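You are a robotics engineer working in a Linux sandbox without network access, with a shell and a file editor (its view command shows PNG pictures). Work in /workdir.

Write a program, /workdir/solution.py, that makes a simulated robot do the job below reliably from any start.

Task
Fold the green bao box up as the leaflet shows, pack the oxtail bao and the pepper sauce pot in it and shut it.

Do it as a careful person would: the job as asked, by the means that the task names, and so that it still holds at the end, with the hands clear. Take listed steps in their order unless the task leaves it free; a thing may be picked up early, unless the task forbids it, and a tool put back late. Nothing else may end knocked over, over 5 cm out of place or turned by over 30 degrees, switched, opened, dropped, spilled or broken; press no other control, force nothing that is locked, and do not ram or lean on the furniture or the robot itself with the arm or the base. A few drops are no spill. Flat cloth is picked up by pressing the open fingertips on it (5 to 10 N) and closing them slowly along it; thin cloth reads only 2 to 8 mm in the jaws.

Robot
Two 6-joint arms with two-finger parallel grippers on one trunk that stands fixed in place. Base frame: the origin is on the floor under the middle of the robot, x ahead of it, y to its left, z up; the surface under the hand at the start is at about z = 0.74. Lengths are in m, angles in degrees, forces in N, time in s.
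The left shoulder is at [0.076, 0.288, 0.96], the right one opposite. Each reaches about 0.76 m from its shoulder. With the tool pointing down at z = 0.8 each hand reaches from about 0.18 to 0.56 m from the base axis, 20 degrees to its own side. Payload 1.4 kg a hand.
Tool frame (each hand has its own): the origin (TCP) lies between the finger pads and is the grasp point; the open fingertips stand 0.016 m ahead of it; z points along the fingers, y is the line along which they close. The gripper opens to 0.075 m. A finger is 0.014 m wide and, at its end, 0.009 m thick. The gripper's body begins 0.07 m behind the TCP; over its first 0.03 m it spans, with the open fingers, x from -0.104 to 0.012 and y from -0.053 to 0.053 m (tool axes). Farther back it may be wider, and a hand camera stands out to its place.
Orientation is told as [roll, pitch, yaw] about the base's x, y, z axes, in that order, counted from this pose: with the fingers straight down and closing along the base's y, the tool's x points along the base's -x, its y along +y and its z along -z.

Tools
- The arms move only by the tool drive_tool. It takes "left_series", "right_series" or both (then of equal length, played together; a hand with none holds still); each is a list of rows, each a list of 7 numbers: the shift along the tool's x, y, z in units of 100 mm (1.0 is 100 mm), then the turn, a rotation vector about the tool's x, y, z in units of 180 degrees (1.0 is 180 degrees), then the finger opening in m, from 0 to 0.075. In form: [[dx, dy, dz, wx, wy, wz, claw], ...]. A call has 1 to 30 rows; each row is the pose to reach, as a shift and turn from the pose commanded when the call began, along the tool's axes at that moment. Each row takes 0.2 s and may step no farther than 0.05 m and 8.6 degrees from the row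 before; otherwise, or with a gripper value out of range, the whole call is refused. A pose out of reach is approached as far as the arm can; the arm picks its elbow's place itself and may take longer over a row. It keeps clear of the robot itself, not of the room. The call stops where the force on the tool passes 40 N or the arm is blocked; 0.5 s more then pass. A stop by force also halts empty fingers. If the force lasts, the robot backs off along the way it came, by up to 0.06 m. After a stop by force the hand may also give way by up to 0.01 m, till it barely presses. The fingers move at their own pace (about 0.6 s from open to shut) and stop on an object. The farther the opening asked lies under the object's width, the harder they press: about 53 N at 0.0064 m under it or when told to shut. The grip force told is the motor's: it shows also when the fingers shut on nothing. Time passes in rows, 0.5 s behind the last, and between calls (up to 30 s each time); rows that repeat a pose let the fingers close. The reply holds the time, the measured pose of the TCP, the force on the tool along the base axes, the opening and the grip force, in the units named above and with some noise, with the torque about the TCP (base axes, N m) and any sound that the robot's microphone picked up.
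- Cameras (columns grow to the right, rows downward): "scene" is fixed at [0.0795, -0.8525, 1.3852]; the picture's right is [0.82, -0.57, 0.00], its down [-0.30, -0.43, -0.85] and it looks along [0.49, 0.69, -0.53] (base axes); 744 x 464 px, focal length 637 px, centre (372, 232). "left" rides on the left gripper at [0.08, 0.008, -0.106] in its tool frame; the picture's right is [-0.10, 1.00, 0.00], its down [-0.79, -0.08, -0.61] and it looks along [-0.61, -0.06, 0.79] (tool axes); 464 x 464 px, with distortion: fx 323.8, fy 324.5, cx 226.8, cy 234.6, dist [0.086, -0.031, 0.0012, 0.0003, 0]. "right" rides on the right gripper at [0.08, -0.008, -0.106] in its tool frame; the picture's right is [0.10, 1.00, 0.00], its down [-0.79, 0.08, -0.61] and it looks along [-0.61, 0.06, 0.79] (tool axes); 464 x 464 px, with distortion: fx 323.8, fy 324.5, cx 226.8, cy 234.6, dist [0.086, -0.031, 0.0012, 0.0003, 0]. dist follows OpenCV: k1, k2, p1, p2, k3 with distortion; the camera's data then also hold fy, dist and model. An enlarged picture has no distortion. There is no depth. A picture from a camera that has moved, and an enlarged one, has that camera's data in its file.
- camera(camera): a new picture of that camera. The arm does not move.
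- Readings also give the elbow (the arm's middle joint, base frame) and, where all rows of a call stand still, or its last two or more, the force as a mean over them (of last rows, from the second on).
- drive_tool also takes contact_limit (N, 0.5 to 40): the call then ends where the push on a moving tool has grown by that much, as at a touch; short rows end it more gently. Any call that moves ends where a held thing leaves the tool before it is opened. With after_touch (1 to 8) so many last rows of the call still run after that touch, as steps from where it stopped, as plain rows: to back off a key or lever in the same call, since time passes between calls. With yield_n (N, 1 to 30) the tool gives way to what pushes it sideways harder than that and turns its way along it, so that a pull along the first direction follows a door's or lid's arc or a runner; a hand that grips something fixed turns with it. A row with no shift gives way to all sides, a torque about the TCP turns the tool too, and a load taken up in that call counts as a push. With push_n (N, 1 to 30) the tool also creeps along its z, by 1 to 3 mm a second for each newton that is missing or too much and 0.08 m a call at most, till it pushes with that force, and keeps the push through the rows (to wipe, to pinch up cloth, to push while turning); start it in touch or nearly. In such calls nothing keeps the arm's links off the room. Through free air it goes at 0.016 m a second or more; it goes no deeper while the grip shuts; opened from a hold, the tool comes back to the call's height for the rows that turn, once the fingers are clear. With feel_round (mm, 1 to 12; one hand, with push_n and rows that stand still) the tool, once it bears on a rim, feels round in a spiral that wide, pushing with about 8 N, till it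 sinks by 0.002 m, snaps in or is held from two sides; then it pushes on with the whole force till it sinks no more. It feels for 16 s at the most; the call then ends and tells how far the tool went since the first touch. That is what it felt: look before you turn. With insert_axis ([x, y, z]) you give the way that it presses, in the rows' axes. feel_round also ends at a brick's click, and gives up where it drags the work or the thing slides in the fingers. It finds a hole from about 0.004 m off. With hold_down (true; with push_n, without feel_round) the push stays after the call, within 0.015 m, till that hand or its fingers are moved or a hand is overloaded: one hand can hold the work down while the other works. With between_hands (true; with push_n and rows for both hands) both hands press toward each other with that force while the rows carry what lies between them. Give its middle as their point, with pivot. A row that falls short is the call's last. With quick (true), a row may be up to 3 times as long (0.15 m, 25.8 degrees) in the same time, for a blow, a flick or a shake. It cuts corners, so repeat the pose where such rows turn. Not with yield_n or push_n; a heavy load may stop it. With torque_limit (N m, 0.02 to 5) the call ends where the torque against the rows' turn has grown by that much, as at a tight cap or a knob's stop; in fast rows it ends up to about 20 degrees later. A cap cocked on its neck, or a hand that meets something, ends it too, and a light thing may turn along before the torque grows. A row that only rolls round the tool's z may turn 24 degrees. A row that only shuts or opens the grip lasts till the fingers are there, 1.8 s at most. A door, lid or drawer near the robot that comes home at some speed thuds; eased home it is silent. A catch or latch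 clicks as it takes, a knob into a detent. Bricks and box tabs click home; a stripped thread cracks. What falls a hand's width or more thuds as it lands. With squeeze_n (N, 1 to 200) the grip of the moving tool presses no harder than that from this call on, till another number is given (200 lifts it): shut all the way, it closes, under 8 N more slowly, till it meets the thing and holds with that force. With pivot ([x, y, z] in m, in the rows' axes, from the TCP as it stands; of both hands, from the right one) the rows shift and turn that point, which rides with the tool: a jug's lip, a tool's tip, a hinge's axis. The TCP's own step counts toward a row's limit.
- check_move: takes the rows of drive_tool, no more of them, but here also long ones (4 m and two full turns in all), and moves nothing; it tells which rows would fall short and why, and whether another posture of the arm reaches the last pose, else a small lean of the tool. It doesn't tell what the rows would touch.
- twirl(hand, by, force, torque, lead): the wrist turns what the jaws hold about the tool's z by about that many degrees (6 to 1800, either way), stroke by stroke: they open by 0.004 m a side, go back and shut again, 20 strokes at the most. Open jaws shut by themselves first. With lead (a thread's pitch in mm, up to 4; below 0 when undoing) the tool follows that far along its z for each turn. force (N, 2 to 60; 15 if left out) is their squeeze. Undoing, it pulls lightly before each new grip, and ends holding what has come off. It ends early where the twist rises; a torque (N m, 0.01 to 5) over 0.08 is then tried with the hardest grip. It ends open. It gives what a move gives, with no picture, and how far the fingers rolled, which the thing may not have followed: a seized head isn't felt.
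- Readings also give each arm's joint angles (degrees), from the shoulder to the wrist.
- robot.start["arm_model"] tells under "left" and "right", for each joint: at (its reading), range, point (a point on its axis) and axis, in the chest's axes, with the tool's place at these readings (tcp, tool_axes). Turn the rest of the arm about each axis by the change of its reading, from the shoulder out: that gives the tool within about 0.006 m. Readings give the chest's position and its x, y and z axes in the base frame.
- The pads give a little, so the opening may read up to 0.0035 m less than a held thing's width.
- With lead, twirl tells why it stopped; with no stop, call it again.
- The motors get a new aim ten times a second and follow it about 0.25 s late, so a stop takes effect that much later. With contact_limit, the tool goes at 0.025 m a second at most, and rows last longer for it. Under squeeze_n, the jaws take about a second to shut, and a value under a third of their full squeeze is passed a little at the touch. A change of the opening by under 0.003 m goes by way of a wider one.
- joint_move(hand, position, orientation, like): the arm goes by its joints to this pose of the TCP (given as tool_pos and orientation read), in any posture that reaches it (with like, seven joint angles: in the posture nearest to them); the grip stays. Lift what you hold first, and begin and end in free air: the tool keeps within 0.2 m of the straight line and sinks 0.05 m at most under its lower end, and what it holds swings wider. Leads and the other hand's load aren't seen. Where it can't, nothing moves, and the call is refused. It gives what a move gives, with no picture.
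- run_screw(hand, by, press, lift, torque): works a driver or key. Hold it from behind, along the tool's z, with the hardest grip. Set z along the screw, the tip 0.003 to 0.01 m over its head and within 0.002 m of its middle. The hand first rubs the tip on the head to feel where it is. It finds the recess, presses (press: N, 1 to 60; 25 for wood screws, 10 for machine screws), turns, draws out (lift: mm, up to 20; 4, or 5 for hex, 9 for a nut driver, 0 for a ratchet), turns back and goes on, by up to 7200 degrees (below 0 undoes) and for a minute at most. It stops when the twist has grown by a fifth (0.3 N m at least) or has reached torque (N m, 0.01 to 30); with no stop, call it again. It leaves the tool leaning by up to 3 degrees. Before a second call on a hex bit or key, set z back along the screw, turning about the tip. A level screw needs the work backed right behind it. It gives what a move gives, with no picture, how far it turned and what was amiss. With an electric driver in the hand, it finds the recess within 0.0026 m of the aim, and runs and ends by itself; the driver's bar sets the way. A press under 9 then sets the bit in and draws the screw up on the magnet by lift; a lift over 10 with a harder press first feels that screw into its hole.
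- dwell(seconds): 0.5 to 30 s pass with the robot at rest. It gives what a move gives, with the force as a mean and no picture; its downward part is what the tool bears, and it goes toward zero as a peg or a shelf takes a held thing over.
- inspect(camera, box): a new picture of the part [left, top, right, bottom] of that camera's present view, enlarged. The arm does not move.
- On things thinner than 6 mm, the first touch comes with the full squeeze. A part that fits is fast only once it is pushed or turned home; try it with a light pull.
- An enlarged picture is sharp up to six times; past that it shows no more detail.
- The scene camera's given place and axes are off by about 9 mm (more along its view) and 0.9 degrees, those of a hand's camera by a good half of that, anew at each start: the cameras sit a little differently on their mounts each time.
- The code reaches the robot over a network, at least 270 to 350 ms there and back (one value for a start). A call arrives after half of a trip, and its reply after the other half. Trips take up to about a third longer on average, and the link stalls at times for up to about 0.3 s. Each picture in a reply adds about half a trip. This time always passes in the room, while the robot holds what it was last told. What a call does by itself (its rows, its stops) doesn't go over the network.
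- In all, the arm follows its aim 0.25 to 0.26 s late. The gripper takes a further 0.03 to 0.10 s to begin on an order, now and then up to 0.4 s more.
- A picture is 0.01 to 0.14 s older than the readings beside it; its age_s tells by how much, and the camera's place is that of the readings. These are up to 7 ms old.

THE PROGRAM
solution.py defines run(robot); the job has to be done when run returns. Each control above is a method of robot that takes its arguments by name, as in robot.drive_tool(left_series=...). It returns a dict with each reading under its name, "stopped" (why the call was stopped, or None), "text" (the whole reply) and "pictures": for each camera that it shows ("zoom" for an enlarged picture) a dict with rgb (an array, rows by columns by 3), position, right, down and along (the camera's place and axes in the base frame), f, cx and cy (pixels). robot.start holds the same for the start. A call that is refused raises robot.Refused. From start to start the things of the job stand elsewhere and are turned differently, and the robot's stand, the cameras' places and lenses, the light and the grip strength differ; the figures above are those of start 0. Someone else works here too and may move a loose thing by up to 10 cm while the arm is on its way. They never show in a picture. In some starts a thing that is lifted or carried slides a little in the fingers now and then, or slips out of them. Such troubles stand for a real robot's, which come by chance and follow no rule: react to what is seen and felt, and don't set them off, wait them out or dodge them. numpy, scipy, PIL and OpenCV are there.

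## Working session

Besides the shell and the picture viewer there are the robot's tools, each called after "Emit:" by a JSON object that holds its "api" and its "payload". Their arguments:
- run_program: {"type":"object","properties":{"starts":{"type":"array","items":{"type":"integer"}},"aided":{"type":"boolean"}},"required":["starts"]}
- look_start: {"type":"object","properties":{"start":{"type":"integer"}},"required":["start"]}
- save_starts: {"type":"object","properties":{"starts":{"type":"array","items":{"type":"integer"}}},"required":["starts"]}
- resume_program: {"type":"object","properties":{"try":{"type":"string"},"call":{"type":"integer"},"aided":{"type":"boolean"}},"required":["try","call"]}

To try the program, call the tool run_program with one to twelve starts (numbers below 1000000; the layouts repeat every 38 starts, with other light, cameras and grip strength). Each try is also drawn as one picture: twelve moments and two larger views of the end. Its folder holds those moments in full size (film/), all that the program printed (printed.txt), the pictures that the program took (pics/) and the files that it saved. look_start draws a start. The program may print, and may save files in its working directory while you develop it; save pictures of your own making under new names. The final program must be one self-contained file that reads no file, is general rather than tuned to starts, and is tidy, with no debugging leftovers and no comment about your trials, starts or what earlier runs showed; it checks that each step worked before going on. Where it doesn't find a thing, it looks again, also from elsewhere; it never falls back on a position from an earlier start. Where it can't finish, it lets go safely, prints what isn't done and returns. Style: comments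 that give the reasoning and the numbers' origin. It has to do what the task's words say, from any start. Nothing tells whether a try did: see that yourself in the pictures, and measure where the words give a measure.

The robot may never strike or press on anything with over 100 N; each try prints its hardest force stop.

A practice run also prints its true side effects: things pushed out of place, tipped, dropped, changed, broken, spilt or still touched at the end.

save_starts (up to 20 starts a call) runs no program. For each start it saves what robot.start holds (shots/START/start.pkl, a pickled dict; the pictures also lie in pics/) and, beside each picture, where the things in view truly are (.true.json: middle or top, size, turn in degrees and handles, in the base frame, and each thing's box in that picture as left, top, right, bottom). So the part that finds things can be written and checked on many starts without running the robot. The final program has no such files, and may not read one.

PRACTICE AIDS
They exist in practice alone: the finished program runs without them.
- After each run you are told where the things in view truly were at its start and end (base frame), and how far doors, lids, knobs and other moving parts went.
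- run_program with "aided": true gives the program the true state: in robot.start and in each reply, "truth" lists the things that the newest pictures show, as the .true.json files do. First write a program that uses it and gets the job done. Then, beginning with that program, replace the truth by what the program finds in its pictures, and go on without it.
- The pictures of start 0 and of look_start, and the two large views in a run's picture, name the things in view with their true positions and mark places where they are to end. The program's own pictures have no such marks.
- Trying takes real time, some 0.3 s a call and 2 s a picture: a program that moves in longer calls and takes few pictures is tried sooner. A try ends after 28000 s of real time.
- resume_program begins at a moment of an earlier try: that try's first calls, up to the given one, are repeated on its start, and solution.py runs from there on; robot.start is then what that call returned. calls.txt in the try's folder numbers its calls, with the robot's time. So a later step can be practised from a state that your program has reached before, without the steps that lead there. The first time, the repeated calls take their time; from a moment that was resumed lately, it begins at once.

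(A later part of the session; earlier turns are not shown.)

```bash
cd /workdir; ls new; wc -l new/*.py; ls runs | tail -30
```

```text
a_base.py
b_model.py
c_view.py
d_arm.py
e_hands.py
f_survey.py
g_track.py
h_place.py
i_walls.py
j_sides.py
k_items.py
l_lid.py
m_run.py
  106 new/a_base.py
   99 new/b_model.py
  144 new/c_view.py
  263 new/d_arm.py
   67 new/e_hands.py
  179 new/f_survey.py
  214 new/g_track.py
  133 new/h_place.py
  199 new/i_walls.py
  160 new/j_sides.py
  192 new/k_items.py
  117 new/l_lid.py
   84 new/m_run.py
 1957 total
089_start64
089_start65
089_start66
089_start67
092_start136
092_start139
092_start215
092_start25
092_start253
092_start26
092_start59
092_start64
093_start115
093_start139
093_start141
093_start177
093_start215
093_start40
094_start1003
094_start2417
094_start31416
094_start32
094_start33
094_start34
094_start35
094_start36
094_start37
094_start5150
094_start7781
094_start90210
```

```bash
cd /workdir; cat new/a_base.py new/b_model.py new/c_view.py
```

```text
"""Fold the bao box as its leaflet shows, pack the bao and the sauce pot, and shut the lid.

The card springs back to about 0.55 of the angle that it was folded to, so every crease is folded
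far past the right angle. The arms read their own place only to some degrees, so they are first
calibrated on the flat blank. After each step a model of the blank is fitted to the pictures, and
the step is repeated where the fit shows that it did not take.
"""
import re
from itertools import product

import cv2
import numpy as np
from scipy.optimize import least_squares
from scipy.spatial import cKDTree
from scipy.spatial.transform import Rotation

TABLE = 0.74
UP = np.array([0, 0, 1.0])
DOWN = np.diag([-1.0, 1.0, -1.0])       # a tool's axes at orientation [0, 0, 0]


class Failure(Exception):
    """A step could not be done; the text says which."""


class Stopped(Failure):
    """A move ended early or missed what it was to take; the step may be tried again."""


# ---------------------------------------------------------------- poses (4 x 4, m and degrees)

def rot(vec):
    """Rotation matrix of a rotation vector in radians."""
    return cv2.Rodrigues(np.asarray(vec, float).reshape(3, 1))[0]


def rotvec(R):
    return Rotation.from_matrix(R).as_rotvec()


def rx(deg):
    return rot([np.radians(deg), 0, 0])


def ry(deg):
    return rot([0, np.radians(deg), 0])


def rz(deg):
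    return rot([0, 0, np.radians(deg)])


def pose(R=None, p=(0, 0, 0)):
    T = np.eye(4)
    if R is not None:
        T[:3, :3] = R
    T[:3, 3] = p
    return T


def inv(T):
    return pose(T[:3, :3].T, -T[:3, :3].T @ T[:3, 3])


def apply(T, P):
    return np.asarray(P, float) @ T[:3, :3].T + T[:3, 3]


def about(point, vec):
    """The motion that turns by a rotation vector about an axis through a point."""
    R = rot(vec)
    return pose(R, np.asarray(point) - R @ point)


def blend(A, B, share):
    R = rot(share * rotvec(B[:3, :3] @ A[:3, :3].T)) @ A[:3, :3]
    return pose(R, (1 - share) * A[:3, 3] + share * B[:3, 3])


def gap(A, B):
    """Distance and angle between two poses."""
    return (np.linalg.norm(A[:3, 3] - B[:3, 3]),
            np.degrees(np.linalg.norm(rotvec(A[:3, :3] @ B[:3, :3].T))))


def heading(T):
    return np.degrees(np.arctan2(T[1, 0], T[0, 0]))


def unit(v):
    v = np.asarray(v, float)
    return v / np.linalg.norm(v)


def corners(xs, ys, zs):
    return np.array([[x, y, z] for x in xs for y in ys for z in zs], float)


def steps(a, b, size=9):
    return np.linspace(a, b, int(np.ceil(abs(b - a) / size)) + 1)


def keyed(keys, x):
    """The row of a table that belongs to x, by its first column."""
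    keys = np.array(keys, float)
    return [np.interp(x, keys[:, 0], column) for column in keys[:, 1:].T]
# ---------------------------------------------------------------- the blank
# The box's frame: origin in the middle of the floor, x toward the lid, y to the left, z up from the
# card's mid-plane. The sizes (mm) were measured on a rectified picture of the flat blank.

CARD = 0.0016
SIDES = ("left", "right")


def blank_panels():
    """name -> (parent, a point of its crease, the axis that folds it up, its outline)."""
    def whole(half):
        return half + [(x, -y) for x, y in reversed(half)]

    notch = [(-111.3, 0.1), (-112.8, 5.5), (-116.8, 9.5), (-122.3, 11)]
    tuck = [(232.4, 78.2), (271.8, 78.2), (280.2, 76.6), (287.3, 71.8), (292.1, 64.7), (293.8, 56.3)]
    ear = [(58.5, 88.6), (58.5, 136), (62.5, 139.8), (105.3, 139.8), (119.3, 115), (121, 88.6)]
    wing = [(125, 82.5), (126.2, 91.5), (129.8, 101.5), (136.2, 111.3), (145.2, 121), (156.8, 130.9),
            (170.5, 140.8), (206.3, 140.8), (227.5, 82.5)]
    outer = [(-56.6, 90.7), (-56.6, 157.7), (56.6, 157.7), (56.6, 90.7)]
    top = [(-53.5, 157.7), (-53.4, 162.5), (53.4, 162.5), (53.5, 157.7)]
    inner = [(-53.4, 162.5), (-50.6, 227.4), (50.6, 227.4), (53.4, 162.5)]
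    panels = {"floor": (None, (0, 0), (0, 1), whole([(-56, 90.7), (56, 90.7)])),
              "front": ("floor", (-56, 0), (0, 1), whole(notch + [(-122.3, 88.6), (-56, 88.6)])),
              "back": ("floor", (56, 0), (0, -1), whole([(56, 88.6), (122.9, 88.6)])),
              "lid": ("back", (122.9, 0), (0, -1), whole([(122.9, 82.5), (232.4, 82.5)])),
              "tuck": ("lid", (232.4, 0), (0, -1), whole(tuck))}
    for side, s in zip(SIDES, (1, -1)):
        for name, parent, outline in (
                ("front ear", "front", [(-x, y) for x, y in ear]), ("back ear", "back", ear),
                ("outer", "floor", outer), ("top", side + " outer", top), ("inner", side + " top", inner),
                ("wing", "lid", wing)):
            panels[side + " " + name] = (
                parent, (0, s * outline[0][1]), (s, 0), [(x, s * y) for x, y in outline])
    return {name: (parent, np.r_[point, 0] / 1000, np.r_[axis, 0.0],
                   np.c_[outline, np.zeros(len(outline))] / 1000)
            for name, (parent, point, axis, outline) in panels.items()}


PANELS = blank_panels()
NAMES = list(PANELS)
CREASES = NAMES[1:]          # a crease is named after the panel that it carries


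def panel_frames(folds):
    """Where each panel's flat coordinates go, in the box's frame, at these crease angles."""
    frames = {}
    for name, (parent, point, axis, _) in PANELS.items():
        frames[name] = np.eye(4) if parent is None else (
            frames[parent] @ about(point, axis * np.radians(folds.get(name, 0.0))))
    return frames


def lying(x, y, turn):
    """The pose of a box whose floor lies on the table."""
    return pose(rz(turn), (x, y, TABLE + CARD / 2))


def blank_raster():
    """The flat blank in cells of 1 mm about the floor's middle: each cell's panel, or -1."""
    raster = np.full((641, 641), -1, np.int16)
    for number, name in enumerate(NAMES):
        cells = np.round((PANELS[name][3][:, 1::-1] * 1000 + 320) * 16).astype(np.int32)
        cv2.fillPoly(raster, [cells], number, shift=4)
    return raster


RASTER = blank_raster()


def panel_at(P):
    cells = np.clip(np.nan_to_num(P[..., :2]) * 1000 + 320.5, 0, 640).astype(int)
    return RASTER[cells[..., 0], cells[..., 1]]


class Rims:
    """Points about 4 mm apart along the panels' edges, flat; a crease counts once."""

    def __init__(self):
        panel, point, along = [], [], []
        for number, name in enumerate(NAMES):
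            outline = PANELS[name][3]
            if cv2.contourArea(outline[:, :2].astype(np.float32), True) < 0:
                outline = outline[::-1]
            for a, b in zip(outline, np.roll(outline, -1, 0)):
                count = max(1, round(np.linalg.norm(b - a) / 0.004))
                panel += [number] * count
                point += [a + (b - a) * (k + 0.5) / count for k in range(count)]
                along += [(b - a) / count] * count
        panel, point, along = np.array(panel), np.array(point), np.array(along)
        out = np.cross(along, UP) / np.linalg.norm(along, axis=1)[:, None]
        beyond = panel_at(point + 0.002 * out)
        parent = np.array([NAMES.index(PANELS[name][0] or name) for name in NAMES])
        keep = (beyond != parent[panel]) & (beyond != panel)
        self.panel, self.point, self.along, self.out = panel[keep], point[keep], along[keep], out[keep]
        self.crease = np.where((beyond > 0) & (parent[beyond] == panel), beyond, 0)[keep]
        self.outline = panel_at(self.point + 0.005 * self.out) < 0


RIMS = Rims()
# ---------------------------------------------------------------- pictures

def grown(mask, pixels):
    return cv2.dilate(mask.astype(np.uint8), np.ones((2 * pixels + 1,) * 2, np.uint8)) > 0


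def sample(image, uv, outside=0.0):
    uv = np.asarray(uv, np.float32)
    return cv2.remap(image.astype(np.float32, copy=False), uv[..., 0], uv[..., 1], cv2.INTER_LINEAR,
                     borderMode=cv2.BORDER_CONSTANT, borderValue=(outside,) * 3)


def told_camera(picture):
    axes = np.array([picture[key] for key in ("right", "down", "along")]).T
    return pose(Rotation.from_matrix(axes).as_matrix(), picture["position"])


class View:
    """A picture freed of lens distortion, its camera's true pose, and what the robot hides in it."""

    def __init__(self, picture, camera, hulls=(), play=0.005):
        self.camera = camera
        self.play = play             # by how many radians the camera may look past its pose
        self.f = np.array([picture["f"], picture.get("fy", picture["f"])])
        self.centre = np.array([picture["cx"], picture["cy"]]) - 0.5      # pixel centres at whole numbers
        lens = np.array([[self.f[0], 0, self.centre[0]], [0, self.f[1], self.centre[1]], [0, 0, 1]])
        distortion = np.array(picture.get("dist", np.zeros(5)), float)
        self.rgb = cv2.undistort(picture["rgb"].astype(np.float32), lens, distortion)
        self.light = self.rgb.mean(2)
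        self.green = self.rgb[..., 1] - 0.5 * (self.rgb[..., 0] + self.rgb[..., 2])
        # Green lies 0.3 to 0.6 of the brightness over red and blue on the card, 0.06 at most on grey.
        red, green, blue = cv2.split(cv2.GaussianBlur(self.rgb, (0, 0), 0.8))
        self.card = (green - np.maximum(red, blue) > 0.09 * green + 2) & (self.light > 0)
        robot = np.zeros(self.light.shape, np.uint8)
        for hull in hulls:
            if apply(inv(camera), hull)[:, 2].min() > 0.02:
                cv2.fillConvexPoly(robot, cv2.convexHull(self.pixels(hull).astype(np.int32)), 1)
        border = cv2.undistort(np.ones_like(self.light), lens, distortion) < 0.99
        self.blocked = grown((grown(robot, max(8, int(0.008 * self.f[0]))) & ~self.card) | border, 2)

    def pixels(self, P, camera=None):
        """Where points of the base frame show."""
        Q = apply(inv(self.camera if camera is None else camera), P)
        return np.clip(Q[..., :2] / np.maximum(Q[..., 2:], 1e-3), -9, 9) * self.f + self.centre

    def from_above(self, image, height, low, high, cell):
        """An image laid onto a level plane (rows along x, columns along y), and where it is known."""
        xs, ys = (np.arange(a, b, cell) for a, b in zip(low, high))
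        uv = self.pixels(np.stack(np.meshgrid(xs, ys, [TABLE + height], indexing="ij"), -1)[:, :, 0])
        return sample(image, uv), sample(self.blocked, uv, 1.0) < 0.5


def find_blank(view, turns):
    """The pose of the flat blank that best covers the green in a view, and the share that agrees."""
    cell, low = 0.005, np.array([-0.15, -0.75])
    card, known = view.from_above(view.card, 0, low, (1.0, 0.85), cell)
    evidence = ((2 * card - 1) * known).astype(np.float32)
    grid = np.stack(np.meshgrid(*[np.arange(-64, 65) * cell] * 2, [0], indexing="ij"), -1)[:, :, 0]
    best = (-np.inf,)
    for turn in turns:
        shape = panel_at(grid @ rz(turn)) >= 0
        template = (2.0 * shape - grown(shape, 5)).astype(np.float32)
        _, score, _, (column, row) = cv2.minMaxLoc(cv2.matchTemplate(evidence, template, cv2.TM_CCORR))
        if score > best[0]:
            shown = (np.abs(template) * known[row:row + 129, column:column + 129]).sum()
            best = (score, lying(*(low + (np.array([row, column]) + 64) * cell), turn),
                    score / max(shown, 0.5 * np.abs(template).sum()))
    return best[1:]


def find_edges(view, uv, normals, reach, strength):
    """Search along normals for the strongest edge: its offset in pixels, and its strength."""
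    offsets = np.arange(-reach - 1, reach + 1.01, 0.5)
    line = uv[:, None] + normals[:, None] * offsets[:, None]
    found = np.where(sample(view.blocked, line, 1.0) > 0, 0, strength(line))
    peak = np.argmax((found * (1 - 0.4 * (offsets / reach) ** 2))[:, 2:-2], 1) + 2
    near = peak[:, None] + np.arange(-2, 3)
    values = np.take_along_axis(found, near, 1)
    weights = np.maximum(values - 0.6 * values[:, 2:3], 0) + 1e-9
    return (weights * offsets[near]).sum(1) / weights.sum(1), values[:, 2]


def image_normals(uv, ahead):
    along = ahead - uv
    length = np.linalg.norm(along, axis=1) + 1e-9
    return along[:, ::-1] * [1, -1] / length[:, None], length


def fit_camera(view, box):
    """Set a view's camera to the pose from which the flat blank's outline fits; gives the points that do."""
    points = apply(box, RIMS.point[RIMS.outline] + UP * CARD / 2)
    ahead, out = (points + 0.2 * v[RIMS.outline] @ box[:3, :3].T for v in (RIMS.along, 0.004 * RIMS.out))
    first, x = view.camera, np.zeros(6)
    for reach in (22, 12, 6, 3, 3):
        uv = view.pixels(points)
        normals = image_normals(uv, view.pixels(ahead))[0]
        normals *= np.sign((normals * (view.pixels(out) - uv)).sum(1))[:, None]
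        offset, step = find_edges(view, uv, normals, reach, lambda line: (
            sample(view.green, line - normals[:, None]) - sample(view.green, line + normals[:, None])))
        good = step > 8
        wanted = (uv * normals).sum(1) + offset

        def misses(x):
            shown = view.pixels(points, first @ pose(rot(x[3:]), x[:3]))
            return np.r_[((shown * normals).sum(1) - wanted)[good], x / spread * reach * 0.2]

        spread = np.array([0.01] * 3 + [0.06] * 3)
        fit = least_squares(misses, x, loss="cauchy", f_scale=max(0.5, reach / 6), x_scale=spread)
        x = fit.x
        view.camera = first @ pose(rot(x[3:]), x[:3])
    return int((np.abs(fit.fun[:-6]) < 1).sum())


def find_item(view, item, low, high):
    """The item's pose, and how much of its oval shows an edge with the item's tint inside.

    The table may be lighter or darker than the item, so of the brightness only the edge's line counts.
    Slopes as gentle as a shadow's are taken out.
    """
    cell = 0.0015
    logs, known = view.from_above(np.log(view.rgb + 15), item.height, low, high, cell)

    def slope(image, blur, wide, faint):       # as a complex number, of length 1 on a clear edge
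        rows, columns = np.gradient(cv2.GaussianBlur(image, (0, 0), blur) - cv2.GaussianBlur(image, (0, 0), wide))
        return (rows + 1j * columns) / np.sqrt(rows ** 2 + columns ** 2 + faint ** 2) * ~grown(~known, 3)

    tint, light = 0.4 * slope(logs @ item.tint, 1.3, 6, 0.008), 0.6 * slope(logs.mean(2), 0.8, 3, 0.01) ** 2
    maps = [cv2.GaussianBlur(part.astype(np.float32), (0, 0), 0.8) for z in (tint, light) for part in (z.real, z.imag)]
    circle = np.exp(1j * np.linspace(0, 2 * np.pi, 96, endpoint=False))
    long, short = np.array(item.half_axes) / cell
    best = (-1, None)
    for turn in np.arange(0, 180, 180 if item.round else 4):
        turned = np.exp(1j * np.radians(turn))
        rim = (long * circle.real + 1j * short * circle.imag) * turned
        inward = -np.exp(1j * np.angle(short * circle.real + 1j * long * circle.imag)) * turned
        cells, score = tuple(np.round([rim.real + 30, rim.imag + 30]).astype(int)), 0
        for image, wanted in zip(maps, (inward.real, inward.imag, (inward ** 2).real, (inward ** 2).imag)):
            kernel = np.zeros((61, 61), np.float32)
            np.add.at(kernel, cells, wanted / len(rim))
            score = score + cv2.filter2D(image, -1, kernel, borderType=cv2.BORDER_CONSTANT)
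        _, top, _, (column, row) = cv2.minMaxLoc(score)
        if top > best[0]:
            best = top, pose(rz(turn), np.r_[np.array(low) + np.array([row, column]) * cell, TABLE])
    return best[1], best[0]
```

```bash
cd /workdir; cat new/d_arm.py new/e_hands.py
```

```text
# ---------------------------------------------------------------- the arms

TIP, THICK, HALF = 0.016, 0.009, 0.007     # a fingertip: ahead of the TCP, its thickness, half its width
OPEN = 0.075
FULL = 200                                 # the squeeze_n that lifts the limit on the grip
STIFFNESS = np.array([80, 80, 80, 12, 12, 10.0])                # N m per radian, from pressing on the table
FRICTION = np.radians([0.17, 0.33, 0.30, 0.20, 0.25, 0.25])     # how far a moving joint trails in free air
HAND = [corners((-0.104, 0.012), (-0.06, 0.06), (-0.09, -0.058)),          # the gripper's body,
        corners((-0.075, -0.013), (-0.031, 0.031), (-0.2, -0.09)),         # its motor
        corners((-0.02, 0.102), (-0.022, 0.022), (-0.128, -0.092))]        # and its camera
BODY = [corners((-0.06, 0.04), (-0.1, 0.1), (1.47, 1.55)),                 # the robot's head
        corners((-0.09, 0.16), (-0.44, 0.44), (0.79, 0.87))]               # and the plate that bears its arms
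BALL = 1.1 * np.r_[np.eye(3), -np.eye(3), corners(*[(-0.58, 0.58)] * 3)]


def read_pose(reply, side):
    R = Rotation.from_euler("xyz", reply[side + "_orientation"], degrees=True).as_matrix()
    return pose(R @ DOWN, reply[side + "_tool_pos"])


def row_to(T, grip, command):
    D = inv(command) @ T
    return np.r_[D[:3, 3] * 10, rotvec(D[:3, :3]) / np.pi, np.clip(grip, 0, OPEN)].tolist()


class Aim:
    """A true tool pose, with the opening and a force that the tool's point `at` is to exert there."""

    def __init__(self, target, grip=None, push=(0, 0, 0), at=(0, 0, TIP)):
        self.target, self.grip, self.push, self.at = target, grip, np.array(push, float), at


class Arm:
    """One arm: its kinematics, and how its true pose differs from the pose that it reads."""

    def __init__(self, start, side):
        model = start["arm_model"][side]
        self.side, self.sign = side, 1 if side == "left" else -1
        self.used = [i for i, (low, high) in enumerate(model["range"]) if high > low]
        chest = pose(np.array(start["chest axes"], float).T, start["chest position"])
        self.zero = np.radians(model["at"])[self.used]
        self.limits = np.radians(model["range"])[self.used]
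        self.points = apply(chest, np.array(model["point"])[self.used])
        self.axes = np.array([unit(chest[:3, :3] @ model["axis"][i]) for i in self.used])
        axes = Rotation.from_matrix(np.array(model["tool_axes"], float).T).as_matrix()
        self.tool = chest @ pose(axes, model["tcp"])
        self.mount = self.told_mount = inv(read_pose(start, side)) @ told_camera(start["pictures"][side])
        self.error = np.zeros((3, 6))      # of each joint: offset, give under load, play
        self.shift = np.zeros(3)           # of the whole arm
        self.sag = np.zeros(6)             # what weight leaves between command and reading
        self.way = np.zeros(6)             # the way that each joint last went, from -1 to 1
        self.update(start)
        self.command, self.grip = self.read, min(self.width, OPEN)
        self.lost = False                  # after a stop the command is only roughly known

    def update(self, reply):
        self.read = read_pose(reply, self.side)
        self.q = np.radians(reply[self.side + "_joint angles"])[self.used]
        self.width = reply[self.side + "_grip_width"]
        self.force = np.linalg.norm(reply[self.side + "_force"])

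    def forward(self, q):
        """The tool's pose, and each joint's point and axis, at joint angles q."""
        R, t = np.eye(3), np.zeros(3)
        points, axes = np.empty((6, 3)), np.empty((6, 3))
        for j, (p, a, angle) in enumerate(zip(self.points, self.axes, q - self.zero)):
            points[j], axes[j] = R @ p + t, R @ a
            R = R @ rot(a * angle)
            t = points[j] - R @ p
        return pose(R, t) @ self.tool, points, axes

    def inverse(self, target, seed):
        q = np.array(seed, float)
        for _ in range(40):
            T, points, axes = self.forward(q)
            miss = np.r_[target[:3, 3] - T[:3, 3], rotvec(target[:3, :3] @ T[:3, :3].T)]
            if np.abs(miss).max() < 1e-4:
                break
            J = np.vstack([np.cross(axes, T[:3, 3] - points).T, axes.T])
            step = np.linalg.solve(J.T @ J + 1e-5 * np.eye(6), J.T @ miss)
            q += step * min(1.0, 0.4 / np.abs(step).max())
        astray = np.abs(q - np.clip(q, *self.limits.T)).max() > 0.2       # into a posture that the arm lacks
        return self.inverse(target, self.zero) if astray and seed is not self.zero else q

    def within_limits(self, q, at):
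        """Joint angles near q that the arm can take: the point `at` stays, the tool leans instead."""
        low, high = (self.limits + np.radians([2.5, -2.5])).T
        target = self.forward(q)[0]
        for _ in range(8 if ((q < low) | (q > high)).any() else 0):
            q = np.clip(q, low, high)
            free = (q > low) & (q < high)
            T, points, axes = self.forward(q)
            miss = np.r_[apply(target, at) - apply(T, at), 0.02 * rotvec(target[:3, :3] @ T[:3, :3].T)]
            J = np.vstack([np.cross(axes, apply(T, at) - points).T, 0.02 * axes.T]) * free
            q = q + np.linalg.solve(J.T @ J + 1e-6 * np.eye(6), J.T @ miss)
        return q

    def margin(self, target):
        """How many degrees the tightest joint has left at this pose; below 0 it is out of reach."""
        q = self.inverse(target, self.zero)
        if gap(self.forward(q)[0], target)[0] > 0.001:
            return -90.0
        return np.degrees(min((q - self.limits[:, 0]).min(), (self.limits[:, 1] - q).min()))

    def loads(self, q):
        """What each kind of joint error scales with: 1, gravity's torque, and its sign."""
        T, p, axes = self.forward(q)
        middles = np.array([p[1], (p[1] + p[2]) / 2, (p[2] + p[3]) / 2, (p[3] + p[4]) / 2, p[5],
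                            apply(T, [-0.04, 0, -0.09])])
        weights = np.outer([0, 1.4, 1.0, 0.45, 0.4, 0.7], -9.81 * UP)      # rough masses of the links
        moments = np.cumsum(np.cross(middles, weights)[::-1], 0)[::-1]
        torque = ((moments - np.cross(p, np.cumsum(weights[::-1], 0)[::-1])) * axes).sum(1)
        return np.array([np.ones(6), torque / 5, np.tanh(torque / 0.1)])

    def truly(self, q, loads):
        """The tool's true pose while the joints read q."""
        return pose(None, self.shift) @ self.forward(q + (self.error * loads).sum(0))[0]

    def correction(self, q):
        """The motion that takes the pose as read to the true pose."""
        return self.truly(q, self.loads(q)) @ inv(self.forward(q)[0])

    @property
    def pose(self):
        return self.correction(self.q) @ self.read

    def hulls(self):
        """Convex parts that cover the fingers, the gripper, its motor and camera, and the links."""
        half = self.width / 2
        parts = [np.r_[corners((-HALF, HALF), (s * half, s * (half + THICK)), [TIP]),
                       corners((-0.074, HALF), (s * half, s * (half + 0.022)), [-0.058])] for s in (1, -1)]
        T, joints = self.pose, self.forward(self.q)[1]
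        chain = np.r_[joints[1:5], [apply(T, [-0.044, 0, -0.19])]]
        return [apply(T, part) for part in parts + HAND] + [
            np.r_[a + radius * BALL, b + radius * BALL]
            for a, b, radius in zip(chain, chain[1:], (0.05, 0.075, 0.05, 0.045))]

    def commands(self, aims):
        """The (pose, opening) to command for each aim: soft joints need a lead to move and to push."""
        q, last, grip, result = self.inverse(self.read, self.q), self.pose, self.grip, []
        for aim in aims:
            for share in (0.75, 1.0):
                before = q
                for _ in range(2):
                    q = self.inverse(inv(self.correction(q)) @ blend(last, aim.target, share), q)
                self.way = np.clip(self.way + (q - before) / FRICTION, -1, 1)
            q = self.within_limits(q, aim.at)
            T, points, axes = self.forward(q)
            lead = np.cross(axes, apply(T, aim.at) - points) @ aim.push / STIFFNESS
            last, grip = aim.target, grip if aim.grip is None else aim.grip
            led = np.clip(q + lead + self.sag + self.way * FRICTION, *(self.limits + np.radians([1, -1])).T)
            result.append((self.forward(led)[0], grip))
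        return result


class Rig:
    """Both arms, moved by true poses in the base frame, and what is known of the box."""

    def __init__(self, robot):
        self.robot = robot
        self.left, self.right = self.arms = [Arm(robot.start, side) for side in SIDES]
        self.scene_fix = np.eye(4)         # the motion that takes the scene camera as told to its true pose
        self.scene_known = False           # whether that has been measured
        self.box = self.place = None       # where the box is, and where it belongs for the present step
        self.flat = True                   # until the first crease is worked on
        self.folds = dict.fromkeys(CREASES, 0.0)       # the creases' angles as the steps expect them
        self.seen = dict(self.folds)                   # and as they were last seen
        self.clicks = 0                                # of tabs going home
        self.locked = set()                            # the sides whose tabs have clicked

    def other(self, arm):
        return self.right if arm is self.left else self.left

    def note(self, reply):
        self.clicks += str(reply.get("heard", "")).count("click")
        for arm in self.arms:
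            arm.update(reply)
        return reply

    def play(self, paths, step=0.03, hold=0, carrying=False, **options):
        """Run {arm: [(commanded pose, opening), ...]} in rows of `step` and 8 degrees at the most."""
        rows = [{arm: (arm.command, arm.grip) for arm in paths}]
        for k in range(max(map(len, paths.values()))):
            last, aims = rows[-1], {arm: path[min(k, len(path) - 1)] for arm, path in paths.items()}
            spans = [np.array(gap(last[arm][0], aims[arm][0])) / [step, 8] for arm in paths]
            count = max(1, int(np.ceil(np.max(spans) - 1e-6)))
            rows += [{arm: (blend(last[arm][0], T, s), last[arm][1] + s * (grip - last[arm][1]))
                      for arm, (T, grip) in aims.items()} for s in np.arange(1, count + 1) / count]
        rows = rows[1:] + rows[-1:] * hold
        while rows:
            series = {arm.side + "_series": [row_to(*row[arm], arm.command) for row in rows[:30]] for arm in paths}
            reply = self.note(self.robot.drive_tool(**series, **options))
            why = reply["stopped"]
            stop = re.search(r"in row (\d+)", why or "")
            played = min(int(stop[1]) if stop else 30, len(rows))
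            for arm in paths:
                arm.command, arm.grip = rows[played - 1][arm]
                arm.lost |= f"{arm.side} hand out of reach" in reply["text"]
            rows = rows[played:]
            if why:       # a stop makes the measured pose the commanded one, of both hands
                resume = {arm: [(arm.command, arm.grip)] for arm in self.arms}
                for arm in self.arms:
                    arm.command, arm.lost = arm.read, True
                # Card that slides out from between the fingers ends a call too, and does no harm.
                if carrying or "left the tool" not in why:
                    raise Stopped(why)
                self.play(resume, carrying=True)

    def move(self, paths, **options):
        """Like play, with a true pose or an Aim, or a list of them, for each arm."""
        paths = {arm: path if isinstance(path, list) else [path] for arm, path in paths.items()}
        self.play({arm: arm.commands([p if isinstance(p, Aim) else Aim(p) for p in path])
                   for arm, path in paths.items()}, **options)

    def settle(self, paths, **options):
        """Move through free air, and learn from what the soft joints left short."""
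        self.move(paths, hold=1, **options)
        for arm, path in paths.items():
            end = path[-1] if isinstance(path, list) else path
            target = end.target if isinstance(end, Aim) else end
            rest = arm.inverse(arm.read, arm.q) + arm.way * FRICTION
            if arm.lost or gap(arm.pose, target)[0] > 0.015:
                arm.command, arm.lost = arm.forward(rest + arm.sag)[0], False
                self.move({arm: end}, hold=1)
            else:
                arm.sag += 0.3 * (np.clip(arm.inverse(arm.command, arm.q) - rest, -0.012, 0.012) - arm.sag)
            if gap(arm.pose, target)[0] > 0.02:
                raise Stopped("a pose was out of reach")

    def swing(self, targets):
        """A long way through free air, with open jaws: even in the joints, it meets none of their ends."""
        paths = {}
        for arm, target in targets.items():
            way = np.linspace(arm.q, arm.inverse(inv(arm.correction(arm.q)) @ target, arm.zero), 5)[1:-1]
            paths[arm] = [Aim(T, OPEN) for T in [arm.correction(q) @ arm.forward(q)[0] for q in way] + [target]]
        self.settle(paths, step=0.045, squeeze_n=FULL)

    def reaches(self, arm, poses):
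        """Whether the robot itself leaves room for the hand to go through these poses."""
        rows = [row_to(inv(arm.correction(arm.q)) @ T, OPEN, arm.command) for T in poses]
        return "fall short" not in self.robot.check_move(**{arm.side + "_series": rows})["text"]

    def hulls(self):
        return self.left.hulls() + self.right.hulls()

    def look(self, arm, play=0.005):
        """The view of a hand's camera."""
        picture = self.robot.camera(camera=arm.side)["pictures"][arm.side]
        arm.read = told_camera(picture) @ inv(arm.told_mount)
        return View(picture, arm.pose @ arm.mount, self.hulls(), play)

    def look_down(self, points=None, body=BODY):
        """The scene camera's view, enlarged on these points if they are given and in it."""
        whole = self.robot.start["pictures"]["scene"]
        if points is not None:
            Q = apply(inv(self.scene_fix @ told_camera(whole)), points)
            uv = Q[:, :2] / Q[:, 2:] * whole["f"] + [whole["cx"], whole["cy"]]
            low, high = (np.clip(v, 0, whole["rgb"].shape[1::-1]) for v in (uv.min(0) - 25, uv.max(0) + 25))
        if points is None or (high - low).min() < 60:
            picture = self.robot.camera(camera="scene")["pictures"]["scene"]
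        else:
            picture = self.robot.inspect(camera="scene", box=np.r_[low, high].round().tolist())["pictures"]["zoom"]
        return View(picture, self.scene_fix @ told_camera(picture), self.hulls() + body, 0.0007)
# ---------------------------------------------------------------- hand poses
# A hand's angles are (yaw, pitch, roll) as the right hand has them; the left one mirrors them. A pitch
# below 0 leans the hand toward its camera, which keeps the gripper's body off what lies ahead of it.

def hand_axes(arm, yaw, pitch, roll, lean=0.0):
    return ry(-lean) @ rz(-arm.sign * yaw) @ ry(pitch) @ rx(-arm.sign * roll) @ DOWN


def hand_at(arm, tip, angles):
    """The tool pose that puts the middle between the fingertips on a point."""
    R = hand_axes(arm, *angles)
    return pose(R, np.asarray(tip, float) - TIP * R[:, 2])


def touch(rig, arm, point, toward, angles, push=(0, 0, 0), width=0.0, finger=0):
    """The aim that puts a fingertip's foremost corner, seen along `toward`, on a point of the box's frame."""
    R = hand_axes(arm, *angles)
    middle = np.array([0, finger * (width + THICK) / 2, TIP])
    half = np.array([HALF, THICK / 2 if finger else THICK + width / 2, 0])
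    at = middle + half * np.clip(R.T @ toward / 0.15, -1, 1)
    return Aim(rig.box @ pose(R, point - R @ at), width, rig.box[:3, :3] @ push, at)


def press(rig, arm, folds, name, point, angles, force=0.0, **more):
    """The aim that pushes on a point of a panel's outer face while the creases have these angles."""
    frame = panel_frames(folds)[name]
    more.setdefault("push", force * frame[:3, 2])
    return touch(rig, arm, apply(frame, [*point, -CARD / 2]), frame[:3, 2], angles, **more)


def moved(rig, arm, aim, x, outward, z):
    """An aim shifted along the box's axes, without its push."""
    return Aim(pose(None, rig.box[:3, :3] @ [x, arm.sign * outward, z]) @ aim.target, aim.grip)


def beside(arm):
    """From here a hand reaches all its work in a straight line, and sees the box between its fingers."""
    return hand_at(arm, (0.39, arm.sign * 0.22, TABLE + 0.17), (90, -28, 0))


def is_home(arm):
    return gap(arm.pose, beside(arm))[0] < 0.015


def home(rig, *arms):
    away = [arm for arm in arms or rig.arms if not is_home(arm) or arm.grip < OPEN]
    if any(arm.pose[0, 3] < 0.1 for arm in away):       # from back there a straight line meets the trunk
        rig.swing({arm: beside(arm) for arm in away})
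    elif away:
        rig.settle({arm: [beside(arm)] + [Aim(beside(arm), OPEN)] * 2 for arm in away},
                   step=0.045, squeeze_n=FULL)


def retreat(rig, tries=3):
    """After a stop: take the load off, let go, and draw each hand back along its fingers and up."""
    try:
        for arm in rig.arms:
            if not is_home(arm):
                T, grip = arm.pose, min(arm.width + 0.015, OPEN)
                back = pose(None, 0.02 * UP - 0.06 * T[:3, 2]) @ T
                high = pose(None, max(TABLE + 0.14 - back[2, 3], 0) * UP) @ back
                rig.move({arm: [Aim(T), Aim(T, grip), Aim(T), Aim(T), back, high]}, step=0.02, squeeze_n=FULL)
        home(rig)
    except Stopped:
        if tries == 1:
            raise
        retreat(rig, tries - 1)
```

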